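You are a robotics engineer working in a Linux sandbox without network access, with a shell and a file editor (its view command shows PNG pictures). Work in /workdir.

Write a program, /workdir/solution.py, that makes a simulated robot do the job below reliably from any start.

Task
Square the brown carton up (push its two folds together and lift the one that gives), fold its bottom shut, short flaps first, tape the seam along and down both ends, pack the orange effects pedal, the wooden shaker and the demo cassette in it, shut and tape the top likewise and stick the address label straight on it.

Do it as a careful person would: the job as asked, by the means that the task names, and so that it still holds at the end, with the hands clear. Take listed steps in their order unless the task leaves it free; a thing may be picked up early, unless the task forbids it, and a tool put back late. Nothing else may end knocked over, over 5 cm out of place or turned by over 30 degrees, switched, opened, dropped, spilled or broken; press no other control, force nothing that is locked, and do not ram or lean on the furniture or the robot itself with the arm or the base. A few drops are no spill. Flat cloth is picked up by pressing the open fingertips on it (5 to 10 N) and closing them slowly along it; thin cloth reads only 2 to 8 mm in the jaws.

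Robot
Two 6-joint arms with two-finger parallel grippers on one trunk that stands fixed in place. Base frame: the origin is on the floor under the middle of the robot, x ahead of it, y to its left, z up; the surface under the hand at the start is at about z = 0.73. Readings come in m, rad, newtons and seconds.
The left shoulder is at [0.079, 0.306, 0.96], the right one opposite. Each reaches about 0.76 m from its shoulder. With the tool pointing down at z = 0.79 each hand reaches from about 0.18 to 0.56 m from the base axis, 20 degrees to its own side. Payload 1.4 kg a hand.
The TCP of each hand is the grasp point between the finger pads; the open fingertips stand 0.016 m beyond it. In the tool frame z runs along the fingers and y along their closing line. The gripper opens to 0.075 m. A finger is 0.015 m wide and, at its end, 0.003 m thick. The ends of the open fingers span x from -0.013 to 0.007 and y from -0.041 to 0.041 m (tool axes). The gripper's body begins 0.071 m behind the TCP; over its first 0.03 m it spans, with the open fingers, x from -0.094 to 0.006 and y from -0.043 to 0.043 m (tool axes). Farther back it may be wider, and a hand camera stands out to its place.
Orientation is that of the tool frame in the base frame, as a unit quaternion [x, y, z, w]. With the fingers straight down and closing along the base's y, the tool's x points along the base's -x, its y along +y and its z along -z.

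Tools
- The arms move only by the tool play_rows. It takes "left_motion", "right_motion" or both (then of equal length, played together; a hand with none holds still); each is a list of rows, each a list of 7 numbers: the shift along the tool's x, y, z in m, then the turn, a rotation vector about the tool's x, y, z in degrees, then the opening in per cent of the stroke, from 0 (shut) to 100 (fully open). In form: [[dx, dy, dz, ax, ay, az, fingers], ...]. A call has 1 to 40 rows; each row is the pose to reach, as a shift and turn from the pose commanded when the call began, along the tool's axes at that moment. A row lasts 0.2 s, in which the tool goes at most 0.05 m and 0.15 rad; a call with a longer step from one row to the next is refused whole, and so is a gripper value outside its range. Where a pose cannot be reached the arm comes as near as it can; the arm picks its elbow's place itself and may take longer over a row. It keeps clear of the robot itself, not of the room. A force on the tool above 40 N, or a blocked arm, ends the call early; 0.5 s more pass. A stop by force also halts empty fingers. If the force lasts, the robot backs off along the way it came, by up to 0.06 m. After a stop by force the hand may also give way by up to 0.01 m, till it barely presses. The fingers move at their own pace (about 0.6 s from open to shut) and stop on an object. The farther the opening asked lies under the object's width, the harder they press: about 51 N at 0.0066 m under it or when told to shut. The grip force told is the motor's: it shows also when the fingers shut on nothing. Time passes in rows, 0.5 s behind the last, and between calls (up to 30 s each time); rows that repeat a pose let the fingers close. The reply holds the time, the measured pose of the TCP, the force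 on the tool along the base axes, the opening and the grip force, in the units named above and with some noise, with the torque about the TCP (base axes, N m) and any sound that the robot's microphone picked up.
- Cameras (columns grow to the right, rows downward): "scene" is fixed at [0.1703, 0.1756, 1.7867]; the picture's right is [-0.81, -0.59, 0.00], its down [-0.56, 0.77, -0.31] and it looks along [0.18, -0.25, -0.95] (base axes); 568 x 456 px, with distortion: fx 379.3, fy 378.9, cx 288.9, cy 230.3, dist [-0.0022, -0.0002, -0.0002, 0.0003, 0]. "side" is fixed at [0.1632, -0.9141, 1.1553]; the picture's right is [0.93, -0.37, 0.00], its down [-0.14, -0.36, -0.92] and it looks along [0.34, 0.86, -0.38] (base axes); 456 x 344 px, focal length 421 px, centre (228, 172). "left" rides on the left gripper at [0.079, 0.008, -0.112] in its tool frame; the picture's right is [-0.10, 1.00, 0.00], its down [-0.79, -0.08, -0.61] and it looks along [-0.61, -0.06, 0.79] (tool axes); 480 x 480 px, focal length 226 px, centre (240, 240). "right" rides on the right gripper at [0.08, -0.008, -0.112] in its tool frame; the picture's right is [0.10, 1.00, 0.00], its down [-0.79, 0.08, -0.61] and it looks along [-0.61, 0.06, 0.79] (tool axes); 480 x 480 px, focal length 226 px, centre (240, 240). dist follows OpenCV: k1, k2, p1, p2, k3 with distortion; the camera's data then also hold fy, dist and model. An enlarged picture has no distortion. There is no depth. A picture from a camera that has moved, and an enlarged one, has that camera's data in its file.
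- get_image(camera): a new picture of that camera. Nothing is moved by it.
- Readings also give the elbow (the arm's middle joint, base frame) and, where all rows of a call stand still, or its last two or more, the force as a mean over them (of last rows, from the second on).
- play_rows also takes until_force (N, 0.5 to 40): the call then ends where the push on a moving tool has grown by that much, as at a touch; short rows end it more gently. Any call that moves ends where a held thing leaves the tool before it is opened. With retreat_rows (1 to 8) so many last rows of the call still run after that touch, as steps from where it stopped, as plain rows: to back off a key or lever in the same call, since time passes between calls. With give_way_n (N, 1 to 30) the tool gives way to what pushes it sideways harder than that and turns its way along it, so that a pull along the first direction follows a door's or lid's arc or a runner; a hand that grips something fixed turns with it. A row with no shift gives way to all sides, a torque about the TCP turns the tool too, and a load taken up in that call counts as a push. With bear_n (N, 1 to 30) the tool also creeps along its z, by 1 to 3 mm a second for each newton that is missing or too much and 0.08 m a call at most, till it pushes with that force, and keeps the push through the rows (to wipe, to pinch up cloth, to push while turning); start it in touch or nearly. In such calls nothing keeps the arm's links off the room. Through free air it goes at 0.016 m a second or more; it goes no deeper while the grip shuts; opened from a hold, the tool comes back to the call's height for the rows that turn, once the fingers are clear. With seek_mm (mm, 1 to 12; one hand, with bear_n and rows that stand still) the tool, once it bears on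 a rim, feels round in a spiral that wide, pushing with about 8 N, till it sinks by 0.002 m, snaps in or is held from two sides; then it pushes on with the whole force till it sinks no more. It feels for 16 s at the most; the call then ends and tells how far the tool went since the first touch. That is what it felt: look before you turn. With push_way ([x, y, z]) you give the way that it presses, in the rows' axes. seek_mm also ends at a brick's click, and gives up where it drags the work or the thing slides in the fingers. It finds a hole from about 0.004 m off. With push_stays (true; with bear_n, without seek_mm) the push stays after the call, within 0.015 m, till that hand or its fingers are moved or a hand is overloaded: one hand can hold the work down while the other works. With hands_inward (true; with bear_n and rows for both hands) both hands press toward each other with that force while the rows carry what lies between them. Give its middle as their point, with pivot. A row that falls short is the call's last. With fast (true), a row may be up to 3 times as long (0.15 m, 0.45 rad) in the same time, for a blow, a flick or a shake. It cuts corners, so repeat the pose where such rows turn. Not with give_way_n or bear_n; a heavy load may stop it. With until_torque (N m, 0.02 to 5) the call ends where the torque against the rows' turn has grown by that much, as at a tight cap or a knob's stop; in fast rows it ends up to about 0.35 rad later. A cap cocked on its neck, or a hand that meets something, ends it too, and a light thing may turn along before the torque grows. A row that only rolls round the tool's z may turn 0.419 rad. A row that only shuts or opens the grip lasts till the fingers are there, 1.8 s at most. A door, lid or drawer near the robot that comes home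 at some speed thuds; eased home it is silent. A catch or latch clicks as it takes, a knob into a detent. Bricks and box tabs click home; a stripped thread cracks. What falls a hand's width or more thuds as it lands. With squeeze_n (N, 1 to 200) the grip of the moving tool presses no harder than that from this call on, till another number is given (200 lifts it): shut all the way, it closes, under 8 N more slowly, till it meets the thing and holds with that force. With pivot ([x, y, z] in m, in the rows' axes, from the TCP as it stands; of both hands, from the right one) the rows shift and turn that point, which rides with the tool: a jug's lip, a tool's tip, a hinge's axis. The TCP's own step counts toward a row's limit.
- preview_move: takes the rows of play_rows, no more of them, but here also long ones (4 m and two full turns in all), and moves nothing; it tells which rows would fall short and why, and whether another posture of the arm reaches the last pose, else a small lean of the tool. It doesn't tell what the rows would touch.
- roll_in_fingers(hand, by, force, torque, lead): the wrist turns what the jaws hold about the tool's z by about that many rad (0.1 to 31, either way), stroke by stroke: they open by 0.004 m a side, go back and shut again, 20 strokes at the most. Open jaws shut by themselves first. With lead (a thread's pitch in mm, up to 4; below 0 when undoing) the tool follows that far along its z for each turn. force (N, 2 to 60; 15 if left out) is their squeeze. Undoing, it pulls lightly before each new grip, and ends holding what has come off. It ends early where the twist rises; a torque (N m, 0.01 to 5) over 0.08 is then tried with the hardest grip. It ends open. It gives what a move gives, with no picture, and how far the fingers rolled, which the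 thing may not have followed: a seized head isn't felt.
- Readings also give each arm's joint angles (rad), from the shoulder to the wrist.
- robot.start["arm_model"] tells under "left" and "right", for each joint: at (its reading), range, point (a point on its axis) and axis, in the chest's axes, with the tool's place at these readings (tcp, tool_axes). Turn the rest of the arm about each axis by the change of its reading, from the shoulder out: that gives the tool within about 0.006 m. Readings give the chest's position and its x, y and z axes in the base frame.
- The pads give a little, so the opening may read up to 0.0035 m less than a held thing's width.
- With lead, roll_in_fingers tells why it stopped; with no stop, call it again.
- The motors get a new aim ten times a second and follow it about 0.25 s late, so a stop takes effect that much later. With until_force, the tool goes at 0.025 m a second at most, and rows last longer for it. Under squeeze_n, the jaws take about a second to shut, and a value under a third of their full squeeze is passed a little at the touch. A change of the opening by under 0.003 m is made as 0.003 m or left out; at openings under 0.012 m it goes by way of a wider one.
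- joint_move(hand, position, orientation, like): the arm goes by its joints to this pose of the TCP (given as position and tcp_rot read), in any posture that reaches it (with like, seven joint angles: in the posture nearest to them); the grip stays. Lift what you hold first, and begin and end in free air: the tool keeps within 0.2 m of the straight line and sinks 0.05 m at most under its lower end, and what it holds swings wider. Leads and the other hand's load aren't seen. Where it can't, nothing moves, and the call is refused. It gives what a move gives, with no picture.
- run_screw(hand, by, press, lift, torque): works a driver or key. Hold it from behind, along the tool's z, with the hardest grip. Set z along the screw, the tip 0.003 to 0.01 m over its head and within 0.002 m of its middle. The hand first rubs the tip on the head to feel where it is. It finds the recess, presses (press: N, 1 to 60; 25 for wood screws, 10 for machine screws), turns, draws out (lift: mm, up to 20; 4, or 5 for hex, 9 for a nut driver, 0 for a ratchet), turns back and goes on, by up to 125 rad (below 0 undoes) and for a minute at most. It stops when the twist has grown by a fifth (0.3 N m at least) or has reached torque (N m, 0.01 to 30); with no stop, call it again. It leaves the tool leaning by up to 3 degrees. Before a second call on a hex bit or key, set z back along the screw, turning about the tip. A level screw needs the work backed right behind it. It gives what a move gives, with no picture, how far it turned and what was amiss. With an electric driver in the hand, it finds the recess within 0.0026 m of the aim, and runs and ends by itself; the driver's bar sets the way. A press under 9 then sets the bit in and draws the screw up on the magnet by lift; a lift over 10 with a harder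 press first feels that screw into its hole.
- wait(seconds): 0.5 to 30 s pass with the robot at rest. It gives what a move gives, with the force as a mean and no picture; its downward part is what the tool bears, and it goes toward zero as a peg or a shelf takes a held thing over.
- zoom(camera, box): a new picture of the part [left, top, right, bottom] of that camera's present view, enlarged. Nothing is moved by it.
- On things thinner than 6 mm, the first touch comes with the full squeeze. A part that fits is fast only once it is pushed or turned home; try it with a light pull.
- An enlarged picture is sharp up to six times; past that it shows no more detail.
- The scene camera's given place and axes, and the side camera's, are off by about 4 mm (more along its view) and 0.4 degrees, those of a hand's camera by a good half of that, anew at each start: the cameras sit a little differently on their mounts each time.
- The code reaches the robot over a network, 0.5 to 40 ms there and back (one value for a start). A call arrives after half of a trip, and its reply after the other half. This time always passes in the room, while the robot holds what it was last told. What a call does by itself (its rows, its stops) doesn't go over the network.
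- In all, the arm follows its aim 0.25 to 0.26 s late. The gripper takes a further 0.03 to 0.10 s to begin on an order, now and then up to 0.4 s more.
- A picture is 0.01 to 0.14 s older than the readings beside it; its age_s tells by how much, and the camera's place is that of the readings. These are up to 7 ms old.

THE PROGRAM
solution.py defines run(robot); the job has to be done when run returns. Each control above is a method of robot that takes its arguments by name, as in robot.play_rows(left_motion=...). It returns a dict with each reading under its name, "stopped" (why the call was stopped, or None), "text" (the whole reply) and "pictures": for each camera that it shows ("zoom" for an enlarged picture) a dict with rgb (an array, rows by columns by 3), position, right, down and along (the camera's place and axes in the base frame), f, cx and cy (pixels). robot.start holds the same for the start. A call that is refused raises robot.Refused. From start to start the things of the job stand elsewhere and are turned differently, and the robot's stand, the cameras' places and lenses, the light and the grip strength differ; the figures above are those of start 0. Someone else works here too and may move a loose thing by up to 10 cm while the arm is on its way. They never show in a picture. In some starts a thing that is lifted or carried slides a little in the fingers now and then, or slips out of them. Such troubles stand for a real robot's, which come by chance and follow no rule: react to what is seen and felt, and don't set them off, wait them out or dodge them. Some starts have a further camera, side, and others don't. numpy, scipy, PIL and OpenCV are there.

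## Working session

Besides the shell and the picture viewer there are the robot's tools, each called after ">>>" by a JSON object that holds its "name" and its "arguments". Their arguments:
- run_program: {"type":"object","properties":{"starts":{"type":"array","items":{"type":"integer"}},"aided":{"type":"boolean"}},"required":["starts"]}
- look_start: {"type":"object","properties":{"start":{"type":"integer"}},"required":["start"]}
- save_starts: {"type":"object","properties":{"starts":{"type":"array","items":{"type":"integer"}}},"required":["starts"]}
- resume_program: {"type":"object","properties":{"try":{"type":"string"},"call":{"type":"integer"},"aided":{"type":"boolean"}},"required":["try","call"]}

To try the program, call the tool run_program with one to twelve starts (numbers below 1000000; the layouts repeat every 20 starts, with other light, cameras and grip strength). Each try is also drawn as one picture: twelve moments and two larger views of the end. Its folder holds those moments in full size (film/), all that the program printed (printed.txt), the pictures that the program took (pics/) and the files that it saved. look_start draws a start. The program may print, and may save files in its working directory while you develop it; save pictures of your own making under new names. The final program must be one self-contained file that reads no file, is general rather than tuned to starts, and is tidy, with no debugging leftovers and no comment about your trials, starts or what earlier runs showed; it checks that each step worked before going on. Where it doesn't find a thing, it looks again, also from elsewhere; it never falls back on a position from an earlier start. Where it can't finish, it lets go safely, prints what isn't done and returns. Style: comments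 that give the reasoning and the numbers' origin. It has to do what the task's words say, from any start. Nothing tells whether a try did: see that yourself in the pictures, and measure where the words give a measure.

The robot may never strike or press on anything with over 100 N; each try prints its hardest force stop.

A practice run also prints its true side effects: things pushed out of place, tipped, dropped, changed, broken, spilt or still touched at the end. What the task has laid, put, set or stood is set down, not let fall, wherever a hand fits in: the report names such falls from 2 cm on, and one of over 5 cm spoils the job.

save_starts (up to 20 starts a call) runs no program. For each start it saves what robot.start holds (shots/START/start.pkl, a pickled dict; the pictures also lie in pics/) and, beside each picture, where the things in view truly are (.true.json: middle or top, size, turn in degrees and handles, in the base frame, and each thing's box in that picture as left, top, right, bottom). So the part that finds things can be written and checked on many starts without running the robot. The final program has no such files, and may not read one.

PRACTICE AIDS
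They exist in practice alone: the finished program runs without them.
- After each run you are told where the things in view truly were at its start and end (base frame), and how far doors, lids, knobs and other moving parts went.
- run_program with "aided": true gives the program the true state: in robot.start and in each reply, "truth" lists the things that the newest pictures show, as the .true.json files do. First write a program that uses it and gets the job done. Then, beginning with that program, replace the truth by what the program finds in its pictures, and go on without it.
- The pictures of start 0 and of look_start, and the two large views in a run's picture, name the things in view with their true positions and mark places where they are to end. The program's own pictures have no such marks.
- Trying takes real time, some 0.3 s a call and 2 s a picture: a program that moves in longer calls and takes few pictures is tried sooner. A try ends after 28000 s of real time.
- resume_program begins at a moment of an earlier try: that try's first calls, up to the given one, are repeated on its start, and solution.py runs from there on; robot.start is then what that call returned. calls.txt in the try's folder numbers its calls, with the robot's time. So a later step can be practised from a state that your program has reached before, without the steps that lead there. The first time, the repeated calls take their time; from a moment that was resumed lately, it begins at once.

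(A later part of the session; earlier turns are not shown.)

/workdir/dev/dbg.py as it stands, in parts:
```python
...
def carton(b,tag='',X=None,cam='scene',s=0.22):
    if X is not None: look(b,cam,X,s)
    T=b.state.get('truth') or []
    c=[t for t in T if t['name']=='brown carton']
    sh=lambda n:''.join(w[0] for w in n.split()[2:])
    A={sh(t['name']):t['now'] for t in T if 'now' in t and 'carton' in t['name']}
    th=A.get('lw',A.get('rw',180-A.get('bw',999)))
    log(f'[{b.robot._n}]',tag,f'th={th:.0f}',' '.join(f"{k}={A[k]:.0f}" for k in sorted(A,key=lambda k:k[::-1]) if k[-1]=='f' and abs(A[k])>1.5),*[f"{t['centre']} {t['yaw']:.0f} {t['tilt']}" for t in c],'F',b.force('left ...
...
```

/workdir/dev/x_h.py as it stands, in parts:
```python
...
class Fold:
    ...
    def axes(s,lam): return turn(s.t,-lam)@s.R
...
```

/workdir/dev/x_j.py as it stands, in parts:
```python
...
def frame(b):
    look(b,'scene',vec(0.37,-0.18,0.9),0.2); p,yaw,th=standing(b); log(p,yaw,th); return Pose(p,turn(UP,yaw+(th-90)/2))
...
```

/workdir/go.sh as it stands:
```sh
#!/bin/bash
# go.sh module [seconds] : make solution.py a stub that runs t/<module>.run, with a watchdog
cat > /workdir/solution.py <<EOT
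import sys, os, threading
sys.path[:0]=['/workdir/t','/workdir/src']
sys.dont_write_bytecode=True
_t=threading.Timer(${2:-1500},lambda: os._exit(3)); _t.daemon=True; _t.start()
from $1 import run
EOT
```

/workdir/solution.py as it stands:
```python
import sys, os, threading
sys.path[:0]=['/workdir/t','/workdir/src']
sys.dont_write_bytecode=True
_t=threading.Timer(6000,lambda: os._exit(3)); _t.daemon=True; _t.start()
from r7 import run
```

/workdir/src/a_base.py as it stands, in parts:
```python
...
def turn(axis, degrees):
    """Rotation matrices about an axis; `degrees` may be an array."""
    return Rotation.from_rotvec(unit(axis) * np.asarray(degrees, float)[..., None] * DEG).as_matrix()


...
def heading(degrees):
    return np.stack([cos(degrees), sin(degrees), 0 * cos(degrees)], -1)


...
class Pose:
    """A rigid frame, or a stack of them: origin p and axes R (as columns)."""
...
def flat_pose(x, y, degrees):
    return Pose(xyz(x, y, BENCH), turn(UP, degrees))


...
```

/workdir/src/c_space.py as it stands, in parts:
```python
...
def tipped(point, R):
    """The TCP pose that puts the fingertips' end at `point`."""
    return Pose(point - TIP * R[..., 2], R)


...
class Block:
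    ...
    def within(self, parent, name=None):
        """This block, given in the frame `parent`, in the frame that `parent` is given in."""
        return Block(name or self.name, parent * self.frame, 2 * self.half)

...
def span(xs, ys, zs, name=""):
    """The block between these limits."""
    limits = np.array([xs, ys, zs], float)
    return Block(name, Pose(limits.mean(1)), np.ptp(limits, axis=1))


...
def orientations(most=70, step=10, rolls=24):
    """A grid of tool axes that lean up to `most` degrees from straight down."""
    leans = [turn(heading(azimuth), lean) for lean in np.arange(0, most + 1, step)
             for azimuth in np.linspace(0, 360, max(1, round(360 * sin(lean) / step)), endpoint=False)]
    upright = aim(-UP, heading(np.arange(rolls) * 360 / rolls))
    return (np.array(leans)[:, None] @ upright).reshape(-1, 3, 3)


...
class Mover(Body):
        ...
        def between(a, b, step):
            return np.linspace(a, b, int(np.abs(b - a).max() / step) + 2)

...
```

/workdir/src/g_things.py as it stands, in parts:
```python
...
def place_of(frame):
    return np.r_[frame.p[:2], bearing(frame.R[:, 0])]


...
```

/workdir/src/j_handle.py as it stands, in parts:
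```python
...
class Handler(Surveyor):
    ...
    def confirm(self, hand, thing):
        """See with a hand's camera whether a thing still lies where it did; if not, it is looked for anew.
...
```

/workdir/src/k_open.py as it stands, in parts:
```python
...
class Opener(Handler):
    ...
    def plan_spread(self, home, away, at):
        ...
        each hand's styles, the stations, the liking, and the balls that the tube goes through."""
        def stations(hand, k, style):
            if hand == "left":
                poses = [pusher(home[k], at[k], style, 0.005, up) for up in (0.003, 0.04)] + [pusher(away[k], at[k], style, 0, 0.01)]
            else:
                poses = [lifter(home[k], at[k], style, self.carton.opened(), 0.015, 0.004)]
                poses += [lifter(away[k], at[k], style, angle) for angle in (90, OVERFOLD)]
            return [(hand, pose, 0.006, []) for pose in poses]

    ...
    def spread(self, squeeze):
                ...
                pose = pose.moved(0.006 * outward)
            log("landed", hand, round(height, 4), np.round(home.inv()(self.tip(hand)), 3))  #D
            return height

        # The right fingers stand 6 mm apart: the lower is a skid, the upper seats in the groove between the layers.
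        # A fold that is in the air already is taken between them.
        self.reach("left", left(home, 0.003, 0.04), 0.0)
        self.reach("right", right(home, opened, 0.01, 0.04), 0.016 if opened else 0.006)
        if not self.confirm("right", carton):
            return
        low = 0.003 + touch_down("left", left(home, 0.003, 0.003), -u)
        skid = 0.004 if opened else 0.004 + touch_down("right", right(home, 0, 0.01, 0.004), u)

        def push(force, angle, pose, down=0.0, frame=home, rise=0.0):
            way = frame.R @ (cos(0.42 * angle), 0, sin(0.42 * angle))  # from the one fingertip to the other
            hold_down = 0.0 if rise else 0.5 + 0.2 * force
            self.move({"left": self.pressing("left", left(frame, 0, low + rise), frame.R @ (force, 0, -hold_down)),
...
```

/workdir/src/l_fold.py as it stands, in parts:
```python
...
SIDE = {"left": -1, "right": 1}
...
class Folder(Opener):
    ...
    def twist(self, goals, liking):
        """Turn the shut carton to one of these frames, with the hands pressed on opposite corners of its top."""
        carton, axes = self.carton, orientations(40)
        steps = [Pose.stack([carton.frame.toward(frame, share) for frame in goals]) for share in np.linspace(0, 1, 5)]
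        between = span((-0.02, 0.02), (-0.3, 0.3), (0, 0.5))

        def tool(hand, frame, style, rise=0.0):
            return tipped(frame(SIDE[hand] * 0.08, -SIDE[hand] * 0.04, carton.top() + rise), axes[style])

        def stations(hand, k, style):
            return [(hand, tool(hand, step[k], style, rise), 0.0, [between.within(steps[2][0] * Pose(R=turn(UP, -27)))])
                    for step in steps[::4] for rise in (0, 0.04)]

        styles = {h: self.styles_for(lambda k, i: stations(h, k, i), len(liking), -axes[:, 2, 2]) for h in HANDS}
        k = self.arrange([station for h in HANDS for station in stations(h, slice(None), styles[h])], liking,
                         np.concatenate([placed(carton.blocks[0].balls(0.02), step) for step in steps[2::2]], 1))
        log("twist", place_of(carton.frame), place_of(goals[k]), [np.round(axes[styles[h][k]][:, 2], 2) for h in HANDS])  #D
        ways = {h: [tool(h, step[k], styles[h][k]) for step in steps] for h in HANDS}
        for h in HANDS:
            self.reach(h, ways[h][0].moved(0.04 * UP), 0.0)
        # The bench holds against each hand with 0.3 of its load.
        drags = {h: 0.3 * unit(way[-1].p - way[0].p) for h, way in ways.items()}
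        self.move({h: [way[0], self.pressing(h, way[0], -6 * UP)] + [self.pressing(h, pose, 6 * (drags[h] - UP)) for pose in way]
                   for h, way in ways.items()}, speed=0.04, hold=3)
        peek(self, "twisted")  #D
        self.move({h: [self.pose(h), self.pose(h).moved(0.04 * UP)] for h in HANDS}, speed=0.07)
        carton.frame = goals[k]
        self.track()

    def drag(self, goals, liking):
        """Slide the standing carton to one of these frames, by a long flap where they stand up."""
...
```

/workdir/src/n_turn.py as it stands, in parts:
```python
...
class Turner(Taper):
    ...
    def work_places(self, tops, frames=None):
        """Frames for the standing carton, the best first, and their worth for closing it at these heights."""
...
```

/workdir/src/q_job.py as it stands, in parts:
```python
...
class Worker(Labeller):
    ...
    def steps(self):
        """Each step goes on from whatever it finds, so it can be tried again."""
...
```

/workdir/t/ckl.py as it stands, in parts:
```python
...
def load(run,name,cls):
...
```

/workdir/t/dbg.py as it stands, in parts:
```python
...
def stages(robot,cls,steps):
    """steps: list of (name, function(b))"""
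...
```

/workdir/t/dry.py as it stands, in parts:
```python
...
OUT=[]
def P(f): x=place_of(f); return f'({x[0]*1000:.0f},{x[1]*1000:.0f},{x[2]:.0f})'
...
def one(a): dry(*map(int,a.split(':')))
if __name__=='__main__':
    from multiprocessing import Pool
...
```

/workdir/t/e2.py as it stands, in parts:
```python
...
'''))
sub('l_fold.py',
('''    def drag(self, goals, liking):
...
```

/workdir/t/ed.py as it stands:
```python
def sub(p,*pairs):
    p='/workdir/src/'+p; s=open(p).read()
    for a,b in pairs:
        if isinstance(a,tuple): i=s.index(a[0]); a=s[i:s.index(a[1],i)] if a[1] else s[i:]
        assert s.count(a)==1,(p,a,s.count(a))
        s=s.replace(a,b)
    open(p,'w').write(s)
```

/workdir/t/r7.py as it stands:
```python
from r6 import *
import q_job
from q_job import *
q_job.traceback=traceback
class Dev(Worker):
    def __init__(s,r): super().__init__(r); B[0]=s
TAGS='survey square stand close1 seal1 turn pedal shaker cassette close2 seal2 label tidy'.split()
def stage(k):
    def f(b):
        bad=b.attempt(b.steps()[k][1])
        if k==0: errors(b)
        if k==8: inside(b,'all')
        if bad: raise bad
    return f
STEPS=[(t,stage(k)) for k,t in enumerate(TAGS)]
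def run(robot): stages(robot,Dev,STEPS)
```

```bash
cd /workdir/t; cat > e3.py <<'EOF'
from ed import sub
sub('l_fold.py',
('''        between = span((-0.02, 0.02), (-0.3, 0.3), (0, 0.5))
''','''        between = span((-0.02, 0.02), (-0.3, 0.3), (0, 0.5)).within(carton.frame * Pose(R=turn(UP, -27)))
'''),
('''            return [(hand, tool(hand, step[k], style, rise), 0.0, [between.within(steps[2][0] * Pose(R=turn(UP, -27)))])
                    for step in steps[::4] for rise in (0, 0.04)]
''','''            return [(hand, tool(hand, step[k], style, rise), 0.0, near)
                    for step, near in ((steps[0], [between]), (steps[-1], [])) for rise in (0, 0.04)]
'''))
EOF
python3 e3.py
cat > r12.py <<'EOF'
from r7 import *
STEPS=STEPS[:2]+[('square2',stage(1))]+STEPS[2:5]
def run(robot): stages(robot,Dev,STEPS)
EOF
cd ..; ./go.sh r12 3000; grep -n "TROUBLE" -A14 runs/108_start39/log.txt | grep -v "^.*    " | cut -c1-150 | head -24; grep track runs/108_start39/log.txt | tail -2 | cut -c1-200
```

```text
55:TROUBLE 11, in <lambda>
58-  File "/workdir/src/n_turn.py", line 89, in stand
61-  File "/workdir/src/k_open.py", line 253, in stand_up
64-  File "/workdir/src/j_handle.py", line 192, in arrange
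66-a_base.Cramped: there is no room for the hands
67-
68-[158 t=215] track 1.0 [  0.361  -0.217 -78.581] 80 [0. 0. 0. 0.] | true th=79  [0.359, -0.21, 0.732] -79 0 err [ 2. -7. -0.] 0.4
69-places [  0.44  -0.2  -58.  ] [1.11 0.06]
--
71:TROUBLE 11, in <lambda>
74-  File "/workdir/src/n_turn.py", line 89, in stand
77-  File "/workdir/src/k_open.py", line 253, in stand_up
80-  File "/workdir/src/j_handle.py", line 192, in arrange
82-a_base.Cramped: there is no room for the hands
83-
84-[163 t=229] track 1.0 [  0.361  -0.217 -78.587] 80 [0. 0. 0. 0.] | true th=79  [0.359, -0.21, 0.732] -79 0 err [ 2. -7. -0.] 0.4
85-places [  0.44  -0.2  -58.  ] [1.11 0.06]
--
110:TROUBLE Traceback (most recent call last):
111-  File "/workdir/src/q_job.py", line 77, in attempt
114-  File "/workdir/src/q_job.py", line 24, in shut
117-  File "/workdir/src/l_fold.py", line 67, in close
119-  File "/workdir/src/l_fold.py", line 116, in fold
122-  File "/workdir/src/l_fold.py", line 108, in plan_fold
[421 t=738] track 0.94 [  0.534  -0.167 -12.998] 89 [90. 90. 90. 90.] | true th=89 fbf=90 lbf=94 [0.514, -0.235, 0.856] -13 90 err [ 1. -6.  1.] 0.0
[430 t=764] track 0.98 [  0.384  -0.124 -13.044] 87 [90. 90. 90. 90.] | true th=89 bbf=90 fbf=90 lbf=94 rbf=90 [0.364, -0.193, 0.856] -13 90 err [-1. -5.  1.] -0.0
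```

>>> {"name": "resume_program", "arguments": {"try": "108_start36", "call": 206, "aided": true}}

```text
start 36: the program ran to its end; ended at 1106 s after 368 calls; force stops 0; side effects: none; picture: runs/109_start36/film.png
truly, at the start (base frame, m): brown carton middle [0.292, -0.272, 0.732], turned -58.0 degrees; orange effects pedal middle [0.363, 0.024, 0.749], turned 142.0 degrees; brown carton inside top [0.254, -0.296, 0.808], turned -58.0 degrees; wooden shaker middle [0.2, 0.025, 0.748], turned 0.0 degrees; demo cassette middle [0.511, -0.192, 0.765], turned -98.0 degrees; address label middle [0.468, -0.037, 0.805], turned -97.0 degrees; brown carton back wall middle [0.371, -0.4, 0.741], turned to 178.0 degrees (shut 90.0, open 0.0); brown carton left wall middle [0.276, -0.247, 0.738], turned to 2.0 degrees (shut 90.0, open 0.0); brown carton front bottom flap middle [0.216, -0.319, 0.732], turned to 0.0 degrees (shut 90.0, open 0.0); brown carton left bottom flap middle [0.204, -0.291, 0.738], turned to 0.0 degrees (shut 90.0, open 0.0); brown carton back bottom flap middle [0.295, -0.447, 0.741], turned to 0.0 degrees (shut 90.0, open 0.0); brown carton front top flap middle [0.368, -0.226, 0.732], turned to 0.0 degrees (shut 90.0, open 0.0); brown carton left top flap middle [0.349, -0.202, 0.738], turned to 0.0 degrees (shut 90.0, open 0.0); brown carton back top flap middle [0.446, -0.353, 0.741], turned to 0.0 degrees (shut 90.0, open 0.0); brown carton right bottom flap middle [0.314, -0.47, 0.734], turned to -0.0 degrees (shut 90.0, open 0.0); brown carton right top flap middle [0.459, -0.381, 0.734], turned to -0.0 degrees (shut 90.0, open 0.0)
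truly, at the end (base frame, m): brown carton middle [0.328, -0.295, 0.856], turned -58.0 degrees; orange effects pedal middle [0.363, 0.024, 0.749], turned 142.0 degrees; brown carton inside top [0.393, -0.255, 0.901], turned -58.0 degrees; wooden shaker middle [0.2, 0.025, 0.748], turned 0.0 degrees; demo cassette middle [0.298, 0.078, 0.765], turned -120.0 degrees; address label middle [0.468, -0.037, 0.805], turned -97.0 degrees; brown carton front bottom flap middle [0.36, -0.275, 0.907], turned to 90.2 degrees (shut 90.0, open 0.0); plywood frame middle [0.44, 0.335, 0.742], turned 0.0 degrees; woofer middle [0.265, 0.315, 0.759], turned -90.0 degrees; brown carton right bottom flap middle [0.431, -0.314, 0.903], turned to 90.0 degrees (shut 90.0, open 0.0); grey baffle middle [0.44, 0.188, 0.741], turned 0.0 degrees; woofer ring middle [0.265, 0.195, 0.735], turned -90.0 degrees; brown carton right wall middle [0.45, -0.347, 0.856], turned to 88.8 degrees (shut 90.0, open 0.0); brown carton left bottom flap middle [0.357, -0.198, 0.9], turned to 94.3 degrees (shut 90.0, open 0.0); brown carton back bottom flap middle [0.428, -0.237, 0.907], turned to 90.3 degrees (shut 90.0, open 0.0); red tape gun middle [0.303, -0.574, 0.759], turned 47.0 degrees
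truly, parts that move: brown carton back wall turns from 90 (shut) to 0 (open) degrees: 178 at the start, 45 to 178 on the way, 91.2 at the end; brown carton left wall turns from 90 (shut) to 0 (open) degrees: 2 at the start, 2 to 135 on the way, 88.8 at the end; brown carton front bottom flap turns from 90 (shut) to 0 (open) degrees: 0 at the start, 0 to 90.4 on the way, 90.2 at the end; brown carton left bottom flap turns from 90 (shut) to 0 (open) degrees: 0 at the start, 0 to 168.6 on the way, 94.3 at the end; brown carton back bottom flap turns from 90 (shut) to 0 (open) degrees: 0 at the start, -2.5 to 90.3 on the way, 90.3 at the end; brown carton front top flap turns from 90 (shut) to 0 (open) degrees: 0 at the start, -0.9 to 5.3 on the way, 0.3 at the end; brown carton left top flap turns from 90 (shut) to 0 (open) degrees: 0 at the start, 0 to 5 on the way, 0.9 at the end; brown carton back top flap turns from 90 (shut) to 0 (open) degrees: 0 at the start, -2.9 to 2.6 on the way, -0.5 at the end
```

```bash
cd /workdir; grep -v "^  File\|^    \|^Traceback" runs/109_start36/log.txt | cut -c1-190 | grep -v " push [0-9]* [0-9]* -\?[0-9]* -\?[0-9]* w\| roll " | sed -n 1,70p; ./go.sh r7 4000
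```

```text
resume /workdir/ck/363.90_1.7082_0.8809.pkl 363.90_1.7085_0.8808
places [  0.38  -0.24 -66.  ] [ 0.26 -2.77]
[207 t=364] track 0.99 [  0.326  -0.204 -71.76 ] 59 [0. 0. 0. 0.] | true th=57  [0.325, -0.204, 0.732] -71 0 err [ 1.  0. -0.] -0.8
arrange 117 -0.03 -0.14 [0.43, 0.43, 0.92, 1.0, 1.0, 1.0]
MARK square2 call 208 t=378 real 20 MB 176
places [  0.38  -0.24 -66.  ] [ 0.26 -2.77]
arrange 12 -0.58 -2.32 [-0.58, -0.58, 0.62, 1.0, 0.07, -0.33]
TROUBLE 11, in <lambda>
a_base.Cramped: there is no room for the hands

resync right 0.028 0.06
[213 t=395] track 0.99 [  0.326  -0.204 -71.785] 59 [0. 0. 0. 0.] | true th=57  [0.325, -0.204, 0.732] -71 0 err [ 1. -0. -0.] -0.8
arrange 181 -0.03 -0.11 [0.68, 0.67, 0.77, 1.0, 1.0, 1.0]
spread 0.03 [ 0.7 -0.1  1. ] [ 1.   0.6 -1. ] 0.09 0.0 0
confirm carton 0.47 [-0.6 -1.7  1.4]
[220 t=415] track 0.99 [  0.326  -0.204 -71.821] 59 [0. 0. 0. 0.] | true th=57  [0.325, -0.204, 0.732] -71 0 err [ 1.  0. -0.] -0.8
places [  0.38  -0.24 -66.  ] [ 0.26 -2.77]
arrange 12 -0.57 -2.29 [-0.57, -0.57, 0.62, 1.0, 0.07, -0.33]
TROUBLE 11, in <lambda>
a_base.Cramped: there is no room for the hands

[225 t=432] track 0.99 [  0.326  -0.203 -71.779] 59 [0. 0. 0. 0.] | true th=57  [0.325, -0.204, 0.732] -71 0 err [ 1.  1. -0.] -0.8
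arrange 117 -0.03 -0.12 [0.42, 0.42, 0.92, 1.0, 1.0, 1.0]
spread 0.004 [ 0.7 -0.1  1. ] [ 1.   0.6 -1. ] 0.09 0.0 0
landed left -0.0026 [-0.112  0.003  0.   ]
[237 t=457] push 2 58.711760934783854 [-0.11   0.002  0.002] [ 0.181 -0.003  0.129]
[238 t=458] push 6 60 [-0.108  0.002  0.002] [ 0.167 -0.003  0.136]
[239 t=461]   !! stopped in row 8 (right hand): the held thing left the tool; the commanded pose is now the measured one
[239 t=461] push 4.5 80 [-0.11   0.003  0.001] [ 0.118 -0.004  0.152]
[240 t=462] push 4 92 [-0.101  0.003  0.005] [ 0.089 -0.004  0.15 ]
[241 t=464] push 4 92 [-0.094  0.003  0.014] [ 0.089 -0.004  0.151]
[242 t=467] push 4 92 [-0.004  0.003  0.021] [ 0.179 -0.     0.153]
[243 t=469] push 2.5 102 [-0.015  0.003  0.001] [0.165 0.    0.143]
[244 t=469] peek 104 th=112  [0.362, -0.309, 0.735] -71 2
[245 t=470] push 7 106 [ 0.069 -0.001  0.138] [1.9 0.4 3.2]
[248 t=477] push 7 115 [ 0.05  -0.002  0.126] [1.3 1.4 0.7]
[249 t=479] push 5 127 [ 0.023 -0.002  0.111] [1.1 0.4 0.7]
[250 t=480] push 5 137 [0.005 0.007 0.109] [ 2.5 -0.9  9.5]
[251 t=480] peek over th=135  [0.364, -0.289, 0.732] -71 0
[252 t=483] push 1 120 [0.032 0.004 0.131] [0.9 0.1 0.5]
[253 t=485] push 0 105 [0.067 0.004 0.148] [-0.  -0.7  0.3]
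[254 t=487] push 0 88 [0.11  0.005 0.154] [-1.2 -0.4  0.1]
places [  0.38  -0.24 -66.  ] [ 0.26 -2.77]
arrange 9 -0.3 -1.2 [-0.3, -0.18, 0.5, 1.0, 0.19, -0.17]
TROUBLE 11, in <lambda>
a_base.Cramped: there is no room for the hands

[258 t=502]   !! ['right hand out of reach, approached as far as the arm can: row 5 (row 5: joint 4 at its end (1 is at the shoulder); short by 0.006 m and 0.0 rad)']
resync right 0.037 0.0
[260 t=505] track 0.97 [  0.363  -0.29  -71.828] 89 [0. 0. 0. 0.] | true th=88  [0.363, -0.289, 0.732] -71 0 err [ 0. -1. -0.] -0.8
arrange 165 0.63 1.3 [0.7, 0.7, 1.0, 1.0, 1.0, 1.0]
spread 0.03 [ 1.   0.6 -1. ] [ 1.   0.9 -1. ] 0.06 0.0 0
confirm carton 0.21 [-0.7  2.2 -0.4]
[267 t=529] track 0.97 [  0.364  -0.29  -71.513] 87 [0. 0. 0. 0.] | true th=86  [0.362, -0.29, 0.732] -71 0 err [ 2. -0. -0.] -0.5
places [  0.38  -0.24 -66.  ] [ 0.26 -2.77]
arrange 26 0.03 0.12 [0.31, 0.1, 1.0, 0.54, 0.1, 0.03]
stand [  0.38  -0.24 -66.  ] [-1.   35.   -0.03] 14
[277 t=561] track 0.94 [  0.373  -0.238 -66.443] 84 [0. 0. 0. 0.] | true th=85  [0.299, -0.263, 0.856] -67 90 err [1. 1. 1.] 0.6
MARK stand call 278 t=563 real 167 MB 190
arrange 7 1.0 1.6 [1.0, 1.0, 1.0, 1.0, 1.0]
[287 t=582] peek trued [-0.63  0.6  -0.5 ] [ 0.  -0.4  0.3] [0.7 0.3 0.5] th=108  [0.301, -0.264, 0.857] -66 90
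[291 t=591] track 0.93 [  0.372  -0.231 -65.882] 90 [0. 0. 0. 0.] | true th=91  [0.301, -0.264, 0.856] -66 90 err [1. 1. 1.] 0.1
[293 t=595] track 0.93 [  0.372  -0.231 -65.511] 90 [0. 0. 0. 0.] | true th=91  [0.301, -0.264, 0.856] -66 90 err [1. 2. 1.] 0.5
arrange 19 0.74 1.39 [1.0, 0.91, 0.8, 0.81, 0.85, 0.74]
fold 1 right [-1.    10.    -0.025]
[309 t=620]  tuck 0.0258 w 29.5/28.7 [ 1. -1.  6.] 26.0 th=89 rbf=133 [0.3, -0.266, 0.856] -65 90
[314 t=626] track 0.93 [  0.371  -0.235 -63.612] 87 [ 0. 74.  0.  0.] | true th=88 rbf=73 [0.299, -0.267, 0.856] -64 90 err [1. 2. 1.] 0.4
arrange 52 0.45 1.16 [1.0, 0.54, 0.53, 0.91, 1.0, 0.45]
fold 0 right [  1.    -10.      0.025]
[330 t=649]  tuck 0.0327 w 9.4/9.8 [ 1. -1.  5.] 34.0 th=87 lbf=169 rbf=73 [0.299, -0.27, 0.856] -65 90
```

>>> {"name": "resume_program", "arguments": {"try": "108_start39", "call": 406, "aided": true}}

```text
start 39: the program ran to its end; ended at 804 s after 16 calls; force stops 0; side effects: none; picture: runs/110_start39/film.png
truly, at the start (base frame, m): brown carton middle [0.399, -0.097, 0.732], turned -94.0 degrees; orange effects pedal middle [0.338, 0.073, 0.749], turned -87.0 degrees; brown carton inside top [0.354, -0.093, 0.808], turned -94.0 degrees; wooden shaker middle [0.393, 0.157, 0.748], turned 61.0 degrees; demo cassette middle [0.596, -0.096, 0.765], turned -84.0 degrees; address label middle [0.523, 0.14, 0.805], turned -98.0 degrees; brown carton left bottom flap middle [0.316, -0.06, 0.738], turned to 0.0 degrees (shut 90.0, open 0.0); brown carton front bottom flap middle [0.31, -0.09, 0.732], turned to 0.0 degrees (shut 90.0, open 0.0); brown carton back bottom flap middle [0.299, -0.24, 0.741], turned to 0.0 degrees (shut 90.0, open 0.0); brown carton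 left wall middle [0.401, -0.067, 0.738], turned to 2.0 degrees (shut 90.0, open 0.0); brown carton back wall middle [0.387, -0.246, 0.741], turned to 178.0 degrees (shut 90.0, open 0.0); brown carton right bottom flap middle [0.3, -0.27, 0.734], turned to -0.0 degrees (shut 90.0, open 0.0); brown carton right wall middle [0.385, -0.276, 0.734], turned to 2.0 degrees (shut 90.0, open 0.0); brown carton left top flap middle [0.486, -0.073, 0.738], turned to 0.0 degrees (shut 90.0, open 0.0); brown carton front top flap middle [0.487, -0.103, 0.732], turned to 0.0 degrees (shut 90.0, open 0.0); label feeder middle [0.549, 0.136, 0.767], turned -98.0 degrees
truly, at the end (base frame, m): brown carton middle [0.514, -0.235, 0.856], turned -13.0 degrees; orange effects pedal middle [0.338, 0.073, 0.749], turned -87.0 degrees; brown carton inside top [0.531, -0.16, 0.901], turned -13.0 degrees; wooden shaker middle [0.393, 0.157, 0.748], turned 61.0 degrees; demo cassette middle [0.601, 0.018, 0.765], turned -63.0 degrees; address label middle [0.523, 0.14, 0.805], turned -98.0 degrees; red tape gun middle [0.36, -0.464, 0.759], turned 30.0 degrees; woofer ring middle [0.315, 0.345, 0.735], turned -90.0 degrees; woofer middle [0.315, 0.465, 0.759], turned -90.0 degrees; grey baffle middle [0.49, 0.338, 0.741], turned 0.0 degrees; brown carton left wall middle [0.428, -0.136, 0.856], turned to 89.3 degrees (shut 90.0, open 0.0); brown carton left bottom flap middle [0.465, -0.145, 0.9], turned to 94.5 degrees (shut 90.0, open 0.0); brown carton front bottom flap middle [0.522, -0.198, 0.907], turned to 90.2 degrees (shut 90.0, open 0.0); brass thumb nut middle [0.295, 0.563, 0.737], turned -90.0 degrees; brass thumb nut middle [0.35, 0.563, 0.737], turned -90.0 degrees; plywood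 frame middle [0.49, 0.485, 0.742], turned 0.0 degrees
truly, parts that move: brown carton left bottom flap turns from 90 (shut) to 0 (open) degrees: 0 at the start, 0 to 167.9 on the way, 94.5 at the end; brown carton front bottom flap turns from 90 (shut) to 0 (open) degrees: 0 at the start, -1.5 to 90.6 on the way, 90.2 at the end; brown carton back bottom flap turns from 90 (shut) to 0 (open) degrees: 0 at the start, -4.4 to 90.3 on the way, 90.3 at the end; brown carton left wall turns from 90 (shut) to 0 (open) degrees: 2 at the start, 2 to 135 on the way, 89.3 at the end; brown carton back wall turns from 90 (shut) to 0 (open) degrees: 178 at the start, 45 to 178 on the way, 90.7 at the end; brown carton right bottom flap turns from 90 (shut) to 0 (open) degrees: -0 at the start, -0 to 138.6 on the way, 90 at the end; brown carton right wall turns from 90 (shut) to 0 (open) degrees: 2 at the start, 2 to 135 on the way, 89.3 at the end; brown carton left top flap turns from 90 (shut) to 0 (open) degrees: 0 at the start, 0 to 0 on the way, 0 at the end
```

```bash
cd /workdir; cat runs/110_start39/log.txt | cut -c1-200 | tail -50; cat runs/110_start39/printed.txt | tail; cat solution.py
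```

```text
[411 t=700] track 0.94 [  0.534  -0.167 -12.847] 88 [90. 90. 90. 90.] | true th=89 bbf=90 fbf=90 lbf=94 [0.514, -0.235, 0.856] -13 90 err [ 0. -6.  1.] 0.2
places [  0.44  -0.2  -58.  ] [ 0.47 -0.54]
arrange 0 -1.26 -5.04 [1.0, 1.0, 1.0, 1.0, -1.26, -1.26, 0.04, 0.04]
TROUBLE /workdir/src/l_fold.py", line 266, in drag
    return self.slide(goals[straight], liking[straight]) if straight[liking.argmax()] else self.twist(goals, liking)
                                                                                           ~~~~~~~~~~^^^^^^^^^^^^^^^
  File "/workdir/src/l_fold.py", line 246, in twist
    k = self.arrange([station for h in HANDS for station in stations(h, slice(None), styles[h])], liking,
                     np.concatenate([placed(carton.blocks[0].balls(0.02), step) for step in steps[2::2]], 1))
  File "/workdir/src/j_handle.py", line 192, in arrange
    raise Cramped("there is no room for the hands")
a_base.Cramped: there is no room for the hands

[416 t=737] track 0.94 [  0.534  -0.167 -13.035] 89 [90. 90. 90. 90.] | true th=89 fbf=90 lbf=94 [0.514, -0.235, 0.856] -13 90 err [ 1. -6.  1.] -0.0
places [  0.44  -0.2  -58.  ] [ 0.47 -0.54]
arrange 0 -1.26 -5.06 [1.0, 1.0, 1.0, 1.0, -1.26, -1.26, 0.04, 0.04]
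TROUBLE /workdir/src/l_fold.py", line 266, in drag
    return self.slide(goals[straight], liking[straight]) if straight[liking.argmax()] else self.twist(goals, liking)
                                                                                           ~~~~~~~~~~^^^^^^^^^^^^^^^
  File "/workdir/src/l_fold.py", line 246, in twist
    k = self.arrange([station for h in HANDS for station in stations(h, slice(None), styles[h])], liking,
                     np.concatenate([placed(carton.blocks[0].balls(0.02), step) for step in steps[2::2]], 1))
  File "/workdir/src/j_handle.py", line 192, in arrange
    raise Cramped("there is no room for the hands")
a_base.Cramped: there is no room for the hands

[421 t=774] track 0.95 [  0.533  -0.166 -13.046] 89 [90. 90. 90. 90.] | true th=89 fbf=90 lbf=94 [0.514, -0.235, 0.856] -13 90 err [ 1. -6.  0.] -0.0
places [  0.44  -0.2  -58.  ] [ 0.47 -0.54]
arrange 0 -1.27 -5.06 [1.0, 1.0, 1.0, 1.0, -1.27, -1.27, 0.04, 0.04]
TROUBLE /workdir/src/l_fold.py", line 266, in drag
    return self.slide(goals[straight], liking[straight]) if straight[liking.argmax()] else self.twist(goals, liking)
                                                                                           ~~~~~~~~~~^^^^^^^^^^^^^^^
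  File "/workdir/src/l_fold.py", line 246, in twist
    k = self.arrange([station for h in HANDS for station in stations(h, slice(None), styles[h])], liking,
                     np.concatenate([placed(carton.blocks[0].balls(0.02), step) for step in steps[2::2]], 1))
  File "/workdir/src/j_handle.py", line 192, in arrange
    raise Cramped("there is no room for the hands")
a_base.Cramped: there is no room for the hands

if straight[liking.argmax()] else self.twist(goals, liking)
                                                                                           ~~~~~~~~~~^^^^^^^^^^^^^^^
  File "/workdir/src/l_fold.py", line 246, in twist
    k = self.arrange([station for h in HANDS for station in stations(h, slice(None), styles[h])], liking,
                     np.concatenate([placed(carton.blocks[0].balls(0.02), step) for step in steps[2::2]], 1))
  File "/workdir/src/j_handle.py", line 192, in arrange
    raise Cramped("there is no room for the hands")
a_base.Cramped: there is no room for the hands

[422 t=774] peek failed th=89 fbf=90 lbf=94 [0.514, -0.235, 0.856] -13 90
import sys, os, threading
sys.path[:0]=['/workdir/t','/workdir/src']
sys.dont_write_bytecode=True
_t=threading.Timer(4000,lambda: os._exit(3)); _t.daemon=True; _t.start()
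from r7 import run
```

```bash
cd /workdir/t; cat > e4.py <<'EOF'
from ed import sub
sub('l_fold.py',
(('        between = span(','        def stations(hand, k, style):'),
'''        # The hands stay side by side, as seen from the robot, and near the walls, which bear them.
        spot = np.clip(0.11 * heading(-90 - place_of(steps[2][0])[2]), (-0.09, -0.06, 0), (0.09, 0.06, 0))
        between = span((-0.12, 0.2), (-0.015, 0.015), (0, 0.4)).within(Pose(carton.frame.p))

        def tool(hand, frame, style, rise=0.0):
            return tipped(frame(SIDE[hand] * spot + (carton.top() + rise) * UP), axes[style])

'''),
('with the hands pressed on opposite corners of its top."""','with both hands pressed on its top."""'))
sub('k_open.py',('if not self.confirm("right", carton):','if not (opened or self.confirm("right", carton)):'))
EOF
python3 e4.py
cat > p30.py <<'EOF'
import os; os.environ['V']='2'
import sys; sys.argv=sys.argv[:1]
src=open('dry.py').read()
exec(src[:src.index("if __name__")] if "if __name__" in src else src)
b=load('108_start39','seal1',Dry)
print(P(b.carton.frame))
b.track=lambda *a: None
for dx,dy,a in ((0,0,0),(-0.06,-0.05,0),(-0.1,0,-85)):
    c=copy.deepcopy(b.carton.frame); b.carton.frame=flat_pose(*(place_of(c)+(dx,dy,a)))
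    try: b.drag(*b.work_places((b.carton.top(),)))
    except Exception as e: traceback.print_exc()
    print(OUT); OUT.clear(); b.carton.frame=c
EOF
sed -n 70,120p dry.py; cat ckl.py
```

```text
    except Failed:
        for p in (s.cmd[hand],goal):
            q,m=s.arm[hand].solve(p); B=arm_balls(s.arm[hand],q,s.carried(hand))
            r=sorted((round(1000*float(clearance(B,[o]))),o.name) for o in list(obstacles)+s.trunk+[s.other(hand)])
            OUT.append(f'<{np.round(q,1)} m{m:.2f} {r[:2]} core {1000*s.body_gap(hand,q):.0f}>')
        raise
Mover.travel=tv
TAGS='survey square stand close1 seal1 turn pedal shaker cassette close2 seal2 label tidy'.split()
def dry(n,seed=0,upto=None):
    b=state(n)
    if b is None: return
    b.noise=np.random.default_rng(seed); b.nz=seed>0; b.lie=seed%3==2; t=time.time(); OUT.clear(); ok=True
    if V: print({k:P(v.frame) for k,v in b.things.items()})
    for tag,(_,step) in list(zip(TAGS,b.steps()))[1:]:
        if tag==upto: return b
        m=len(OUT)
        if V: print('  ',tag)
        try:
            e=b.attempt(step)
            if e: raise e
        except Exception as e:
            OUT.append('FAILED '+' '.join(f.name for f in traceback.extract_tb(e.__traceback__)[-4:])+': '+str(e)); ok=False
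            if V: traceback.print_exc()
        if tag in('stand','turn') or not ok: OUT.append('@'+P(b.carton.frame))
        if len(OUT)>m: OUT.insert(m,'|'+tag)
        if not ok: break
    print(f'{n}:{seed} {"ok" if ok else "BAD"} {time.time()-t:.0f}s {resource.getrusage(0).ru_maxrss//1024}MB',*OUT,flush=True)
    return b
def one(a): dry(*map(int,a.split(':')))
if __name__=='__main__':
    from multiprocessing import Pool
    with Pool(2,maxtasksperchild=1) as p: p.map(one,sys.argv[1:],1)
from off import *
import builtins, types
builtins.save=builtins.keep=lambda *a:None; builtins.log=print; builtins.peek=lambda *a,**k:None; builtins.now=lambda b:''
def load(run,name,cls):
    d=sorted(glob.glob(f'/workdir/runs/{run}*'))[0]
    k=[l.split() for l in open(d+'/marks.txt') if l.split()[0]==name][-1][2]
    d,start,_,_=pickle.load(open(f'/workdir/ck/{k}.pkl','rb'))
    b=cls(types.SimpleNamespace(start=start)); d.pop("trunk"); d.pop("loose",0); b.__dict__.update(d)
    def play(rows,options):
        for h in rows[-1]: b.cmd[h],b.grip[h]=rows[-1][h]
        setq(b,{h:b.arm[h].solve(b.cmd[h])[0] for h in HANDS})
        for h in HANDS: b.state[h+'_grip_width']=b.grip[h] if h not in b.held else 0.022
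        m=min(b.arm[h].solve(Pose.stack([r[h][0] for r in rows]))[1].min() for h in rows[0])
        if m<0: print('   !! out of reach',list(rows[0]),round(m,2))
    b.play=play; b.wait=lambda *a:None; b.track=lambda *a:None; b.confirm=lambda *a:True; b.find=lambda *a:None
    return b
def pic(b,run,name,cam='scene'):
    import json; from PIL import Image
    d=sorted(glob.glob(f'/workdir/runs/{run}*'))[0]; j=json.load(open(f'{d}/pics/{name}.json')); j['rgb']=np.array(Image.open(f'{d}/pics/{name}.png').convert('RGB'))
    return b.develop(cam,j)
```

```bash
cd /workdir/t; cat > p30.py <<'EOF'
import os; os.environ['V']='2'
from dry import *
b=load('108_start39','seal1',Dry)
print(P(b.carton.frame))
for dx,dy,a in ((0,0,0),(-0.06,-0.05,0),(-0.1,0,-85)):
    c=copy.deepcopy(b.carton.frame); b.carton.frame=flat_pose(*(place_of(c)+(dx,dy,a)))
    try: b.drag(*b.work_places((b.carton.top(),)))
    except Exception as e: print('EXC',e)
    print(OUT); OUT.clear(); b.carton.frame=c
EOF
time python3 p30.py
```

```text
(533,-166,-13)
     places [  0.44  -0.2  -58.  ] [ 0.47 -0.54]
     arrange 0 0.95 0.76 [1.0, 1.0, 1.0, 1.0, 0.97, 0.95, 1.0, 1.0]
     arrange 1 0.77 0.62 [1.0, 1.0, 1.0, 1.0, 0.97, 0.95, 1.0, 1.0]
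     twist [  0.5331  -0.1664 -13.0416] [  0.42  -0.22 -58.  ] [array([ 0.32, -0.38, -0.87]), array([ 0.49,  0.09, -0.87])]
[]
     places [  0.44  -0.2  -58.  ] [ 0.47 -0.54]
     arrange 1 0.77 1.42 [1.0, 1.0, 1.0, 1.0, 1.0, 1.0, 1.0, 1.0]
     twist [  0.4731  -0.2164 -13.0416] [  0.42  -0.22 -58.  ] [array([ 0.17, -0.47, -0.87]), array([ 0.43,  0.25, -0.87])]
[]
     places [  0.44  -0.2  -58.  ] [ 0.47 -0.54]
     arrange 0 1.0 1.6 [1.0, 1.0, 1.0, 1.0, 1.0, 1.0, 1.0, 1.0]
     twist [  0.4331  -0.1664 -98.0416] [  0.44  -0.2  -58.  ] [array([ 0.17, -0.47, -0.87]), array([ 0.34, -0.  , -0.94])]
[]
real	2m16.397s
user	2m16.055s
sys	0m0.188s
```

```bash
cd /workdir/t; python3 - <<'EOF'
from ed import sub
sub('l_fold.py',('carton, axes = self.carton, orientations(40)','carton, axes = self.carton, orientations(45, 15, 12)'))
EOF
cat > r13.py <<'EOF'
from r7 import *
STEPS=STEPS[:7]
def run(robot): stages(robot,Dev,STEPS)
EOF
cd ..; ./go.sh r13 3000
```

```text
(no output)
```

>>> {"name": "resume_program", "arguments": {"try": "108_start39", "call": 406, "aided": true}}

```text
start 39: the program ran to its end; ended at 926 s after 127 calls; force stops 0; side effects: none; picture: runs/111_start39/film.png
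truly, at the start (base frame, m): brown carton middle [0.399, -0.097, 0.732], turned -94.0 degrees; orange effects pedal middle [0.338, 0.073, 0.749], turned -87.0 degrees; brown carton inside top [0.354, -0.093, 0.808], turned -94.0 degrees; wooden shaker middle [0.393, 0.157, 0.748], turned 61.0 degrees; demo cassette middle [0.596, -0.096, 0.765], turned -84.0 degrees; address label middle [0.523, 0.14, 0.805], turned -98.0 degrees; brown carton left bottom flap middle [0.316, -0.06, 0.738], turned to 0.0 degrees (shut 90.0, open 0.0); brown carton front bottom flap middle [0.31, -0.09, 0.732], turned to 0.0 degrees (shut 90.0, open 0.0); brown carton back bottom flap middle [0.299, -0.24, 0.741], turned to 0.0 degrees (shut 90.0, open 0.0); brown carton left wall middle [0.401, -0.067, 0.738], turned to 2.0 degrees (shut 90.0, open 0.0); brown carton back wall middle [0.387, -0.246, 0.741], turned to 178.0 degrees (shut 90.0, open 0.0); brown carton right bottom flap middle [0.3, -0.27, 0.734], turned to -0.0 degrees (shut 90.0, open 0.0); brown carton right wall middle [0.385, -0.276, 0.734], turned to 2.0 degrees (shut 90.0, open 0.0); brown carton left top flap middle [0.486, -0.073, 0.738], turned to 0.0 degrees (shut 90.0, open 0.0); brown carton front top flap middle [0.487, -0.103, 0.732], turned to 0.0 degrees (shut 90.0, open 0.0); label feeder middle [0.549, 0.136, 0.767], turned -98.0 degrees
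truly, at the end (base frame, m): brown carton middle [0.475, -0.177, 0.782], turned -48.0 degrees; orange effects pedal middle [0.428, -0.274, 0.757], turned -46.0 degrees; brown carton inside top [0.418, -0.227, 0.738], turned -48.0 degrees; wooden shaker middle [0.393, 0.157, 0.748], turned 61.0 degrees; demo cassette middle [0.601, 0.018, 0.765], turned -63.0 degrees; address label middle [0.523, 0.14, 0.805], turned -98.0 degrees; brown carton back top flap middle [0.361, -0.28, 0.871], turned to -0.3 degrees (shut 90.0, open 0.0); brown carton right top flap middle [0.489, -0.307, 0.867], turned to 1.5 degrees (shut 90.0, open 0.0); brown carton front top flap middle [0.475, -0.177, 0.871], turned to 1.0 degrees (shut 90.0, open 0.0); brown carton left top flap middle [0.347, -0.148, 0.867], turned to 0.0 degrees (shut 90.0, open 0.0); brown carton back wall middle [0.361, -0.28, 0.782], turned to 90.7 degrees (shut 90.0, open 0.0); brown carton right wall middle [0.489, -0.308, 0.782], turned to 89.3 degrees (shut 90.0, open 0.0); brown carton right bottom flap middle [0.464, -0.28, 0.736], turned to 89.8 degrees (shut 90.0, open 0.0); brown carton back bottom flap middle [0.39, -0.254, 0.732], turned to 90.1 degrees (shut 90.0, open 0.0); brown carton left wall middle [0.347, -0.148, 0.782], turned to 89.3 degrees (shut 90.0, open 0.0); brown carton front bottom flap middle [0.447, -0.202, 0.732], turned to 90.2 degrees (shut 90.0, open 0.0)
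truly, parts that move: brown carton left bottom flap turns from 90 (shut) to 0 (open) degrees: 0 at the start, 0 to 94.5 on the way, 91.4 at the end; brown carton front bottom flap turns from 90 (shut) to 0 (open) degrees: 0 at the start, 0 to 90.2 on the way, 90.2 at the end; brown carton back bottom flap turns from 90 (shut) to 0 (open) degrees: 0 at the start, 0 to 90.3 on the way, 90.1 at the end; brown carton left wall turns from 90 (shut) to 0 (open) degrees: 2 at the start, 2 to 89.3 on the way, 89.3 at the end; brown carton back wall turns from 90 (shut) to 0 (open) degrees: 178 at the start, 90.7 to 178 on the way, 90.7 at the end; brown carton right bottom flap turns from 90 (shut) to 0 (open) degrees: -0 at the start, -0 to 90 on the way, 89.8 at the end; brown carton right wall turns from 90 (shut) to 0 (open) degrees: 2 at the start, 2 to 89.3 on the way, 89.3 at the end; brown carton left top flap turns from 90 (shut) to 0 (open) degrees: 0 at the start, 0 to 0 on the way, 0 at the end
```

```bash
cd /workdir; cut -c1-170 runs/111_start39/log.txt | grep -v "^  File\|^    " | head -40
```

```text
resume /workdir/ck/689.50_1.6265_0.9633.pkl 689.50_1.6267_0.9636
arrange 0 -4.03 -16.11 [1.0, 1.0, 1.0, 1.0, -4.03, -3.64, -3.9, -3.97]
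TROUBLE /workdir/src/q_job.py", line 79, in attempt
a_base.Cramped: there is no room for the hands

[411 t=699] track 0.94 [  0.534  -0.167 -12.89 ] 88 [90. 90. 90. 90.] | true th=89 bbf=90 fbf=90 lbf=94 [0.514, -0.235, 0.856] -13 90 err [ 0. -6.  1.] 0.1
places [  0.44  -0.2  -58.  ] [ 0.47 -0.54]
arrange 0 1.0 0.8 [1.0, 1.0, 1.0, 1.0, 1.0, 1.0, 1.0, 1.0]
arrange 1 0.77 0.61 [1.0, 1.0, 1.0, 1.0, 1.0, 1.0, 1.0, 1.0]
twist [  0.5336  -0.1666 -12.89  ] [  0.42  -0.22 -58.  ] [array([ 0.43, -0.25, -0.87]), array([ 0.63,  0.32, -0.71])]
[417 t=734] peek twisted th=89 bbf=90 fbf=90 lbf=94 rbf=90 btf=-2 ftf=3 [0.447, -0.27, 0.856] -22 90
[420 t=740] track 0.99 [  0.479  -0.203 -22.857] 89 [90. 90. 90. 90.] | true th=89 bbf=90 fbf=90 lbf=94 rbf=90 ftf=2 [0.448, -0.268, 0.856] -22 90 err [ 0. -5.  1.] -0.9
arrange 0 -2.13 -8.52 [1.0, 1.0, 1.0, 1.0, -2.13, -1.7, -1.86, -2.03]
TROUBLE /workdir/src/q_job.py", line 79, in attempt
a_base.Cramped: there is no room for the hands

[425 t=752] track 0.99 [  0.479  -0.203 -22.794] 89 [90. 90. 90. 90.] | true th=89 fbf=90 lbf=94 rbf=90 ftf=2 [0.448, -0.268, 0.856] -22 90 err [ 0. -5.  1.] -0.8
places [  0.44  -0.2  -58.  ] [ 0.47 -0.54]
arrange 1 0.78 1.43 [1.0, 1.0, 1.0, 1.0, 1.0, 1.0, 1.0, 1.0]
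twist [  0.4793  -0.2026 -22.7941] [  0.42  -0.22 -58.  ] [array([ 0.25, -0.43, -0.87]), array([ 0.43,  0.25, -0.87])]
[431 t=786] peek twisted th=89 bbf=90 fbf=90 lbf=94 rbf=90 ftf=4 [0.366, -0.272, 0.856] -48 90
[435 t=793] track 0.98 [  0.427  -0.224 -48.674] 89 [90. 90. 90. 90.] | true th=89 bbf=90 fbf=90 lbf=94 rbf=90 ftf=2 [0.368, -0.27, 0.856] -48 90 err [ 1. -4.  1.] -0.7
arrange 0 0.29 -0.17 [1.0, 1.0, 1.0, 1.0, 0.48, 0.91, 0.29, 0.7]
shift tape gun right 4.76 [ 0.3611 -0.4743 29.4486] [ 0.44 -0.48 30.  ]
confirm tape gun 0.79 [11.8 -3.6 -2.8]
shift tape gun right 4.76 [ 0.3617 -0.4675 29.5963] [ 0.44 -0.48 30.  ]
confirm tape gun 0.79 [11.5 -5.9 -1.6]
shift tape gun right 4.76 [ 0.3621 -0.4675 29.8047] [ 0.44 -0.48 30.  ]
[459 t=826] taken tape gun right 0.0219 [ 0.26  0.   -0.97]
swing [array([ 0.77, -0.5 , -0.41]), array([-0.5 ,  0.6 , -0.63])]
[474 t=852] peek swing [-110.  -27.   91.] [-8.  0.  1.] [110. -27.  84.] [ 9. -0.  1.] th=89 bbf=90 fbf=90 lbf=94 rbf=90 [0.367, -0.268, 0.858] -48 90
span 0.0
[476 t=856] peek hangs th=89 fbf=90 lbf=92 rbf=90 [0.447, -0.194, 0.879] -49 133
span -2.2
[478 t=859] peek  th=89 fbf=90 lbf=92 rbf=90 rtf=2 [0.458, -0.189, 0.862] -47 126
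span -2.6
[480 t=862] peek down th=89 fbf=90 lbf=92 rbf=90 [0.476, -0.177, 0.782] -48 90
[484 t=872] track 0.98 [  0.42   -0.233 -48.776] 89 [0. 0. 0. 0.] | true th=89 bbf=90 [0.475, -0.177, 0.782] -48 90 err [ 3. -7.  1.] -0.8
tape [[0.7, -0.6, -0.9, -0.9, -0.6, -0.6, -0.2, 0.1, 0.0, -0.2, -0.3, -0.2, -0.2, -0.4, -0.3, -0.4, -0.1], [0.3, 1.5, 2.4, 3.2, 2.6, 2.6, 0.6, -0.3, -0.0, -0.1, 1.9, 1.9,
places [  0.44  -0.2  -50.  ] [1.41 1.06]
```

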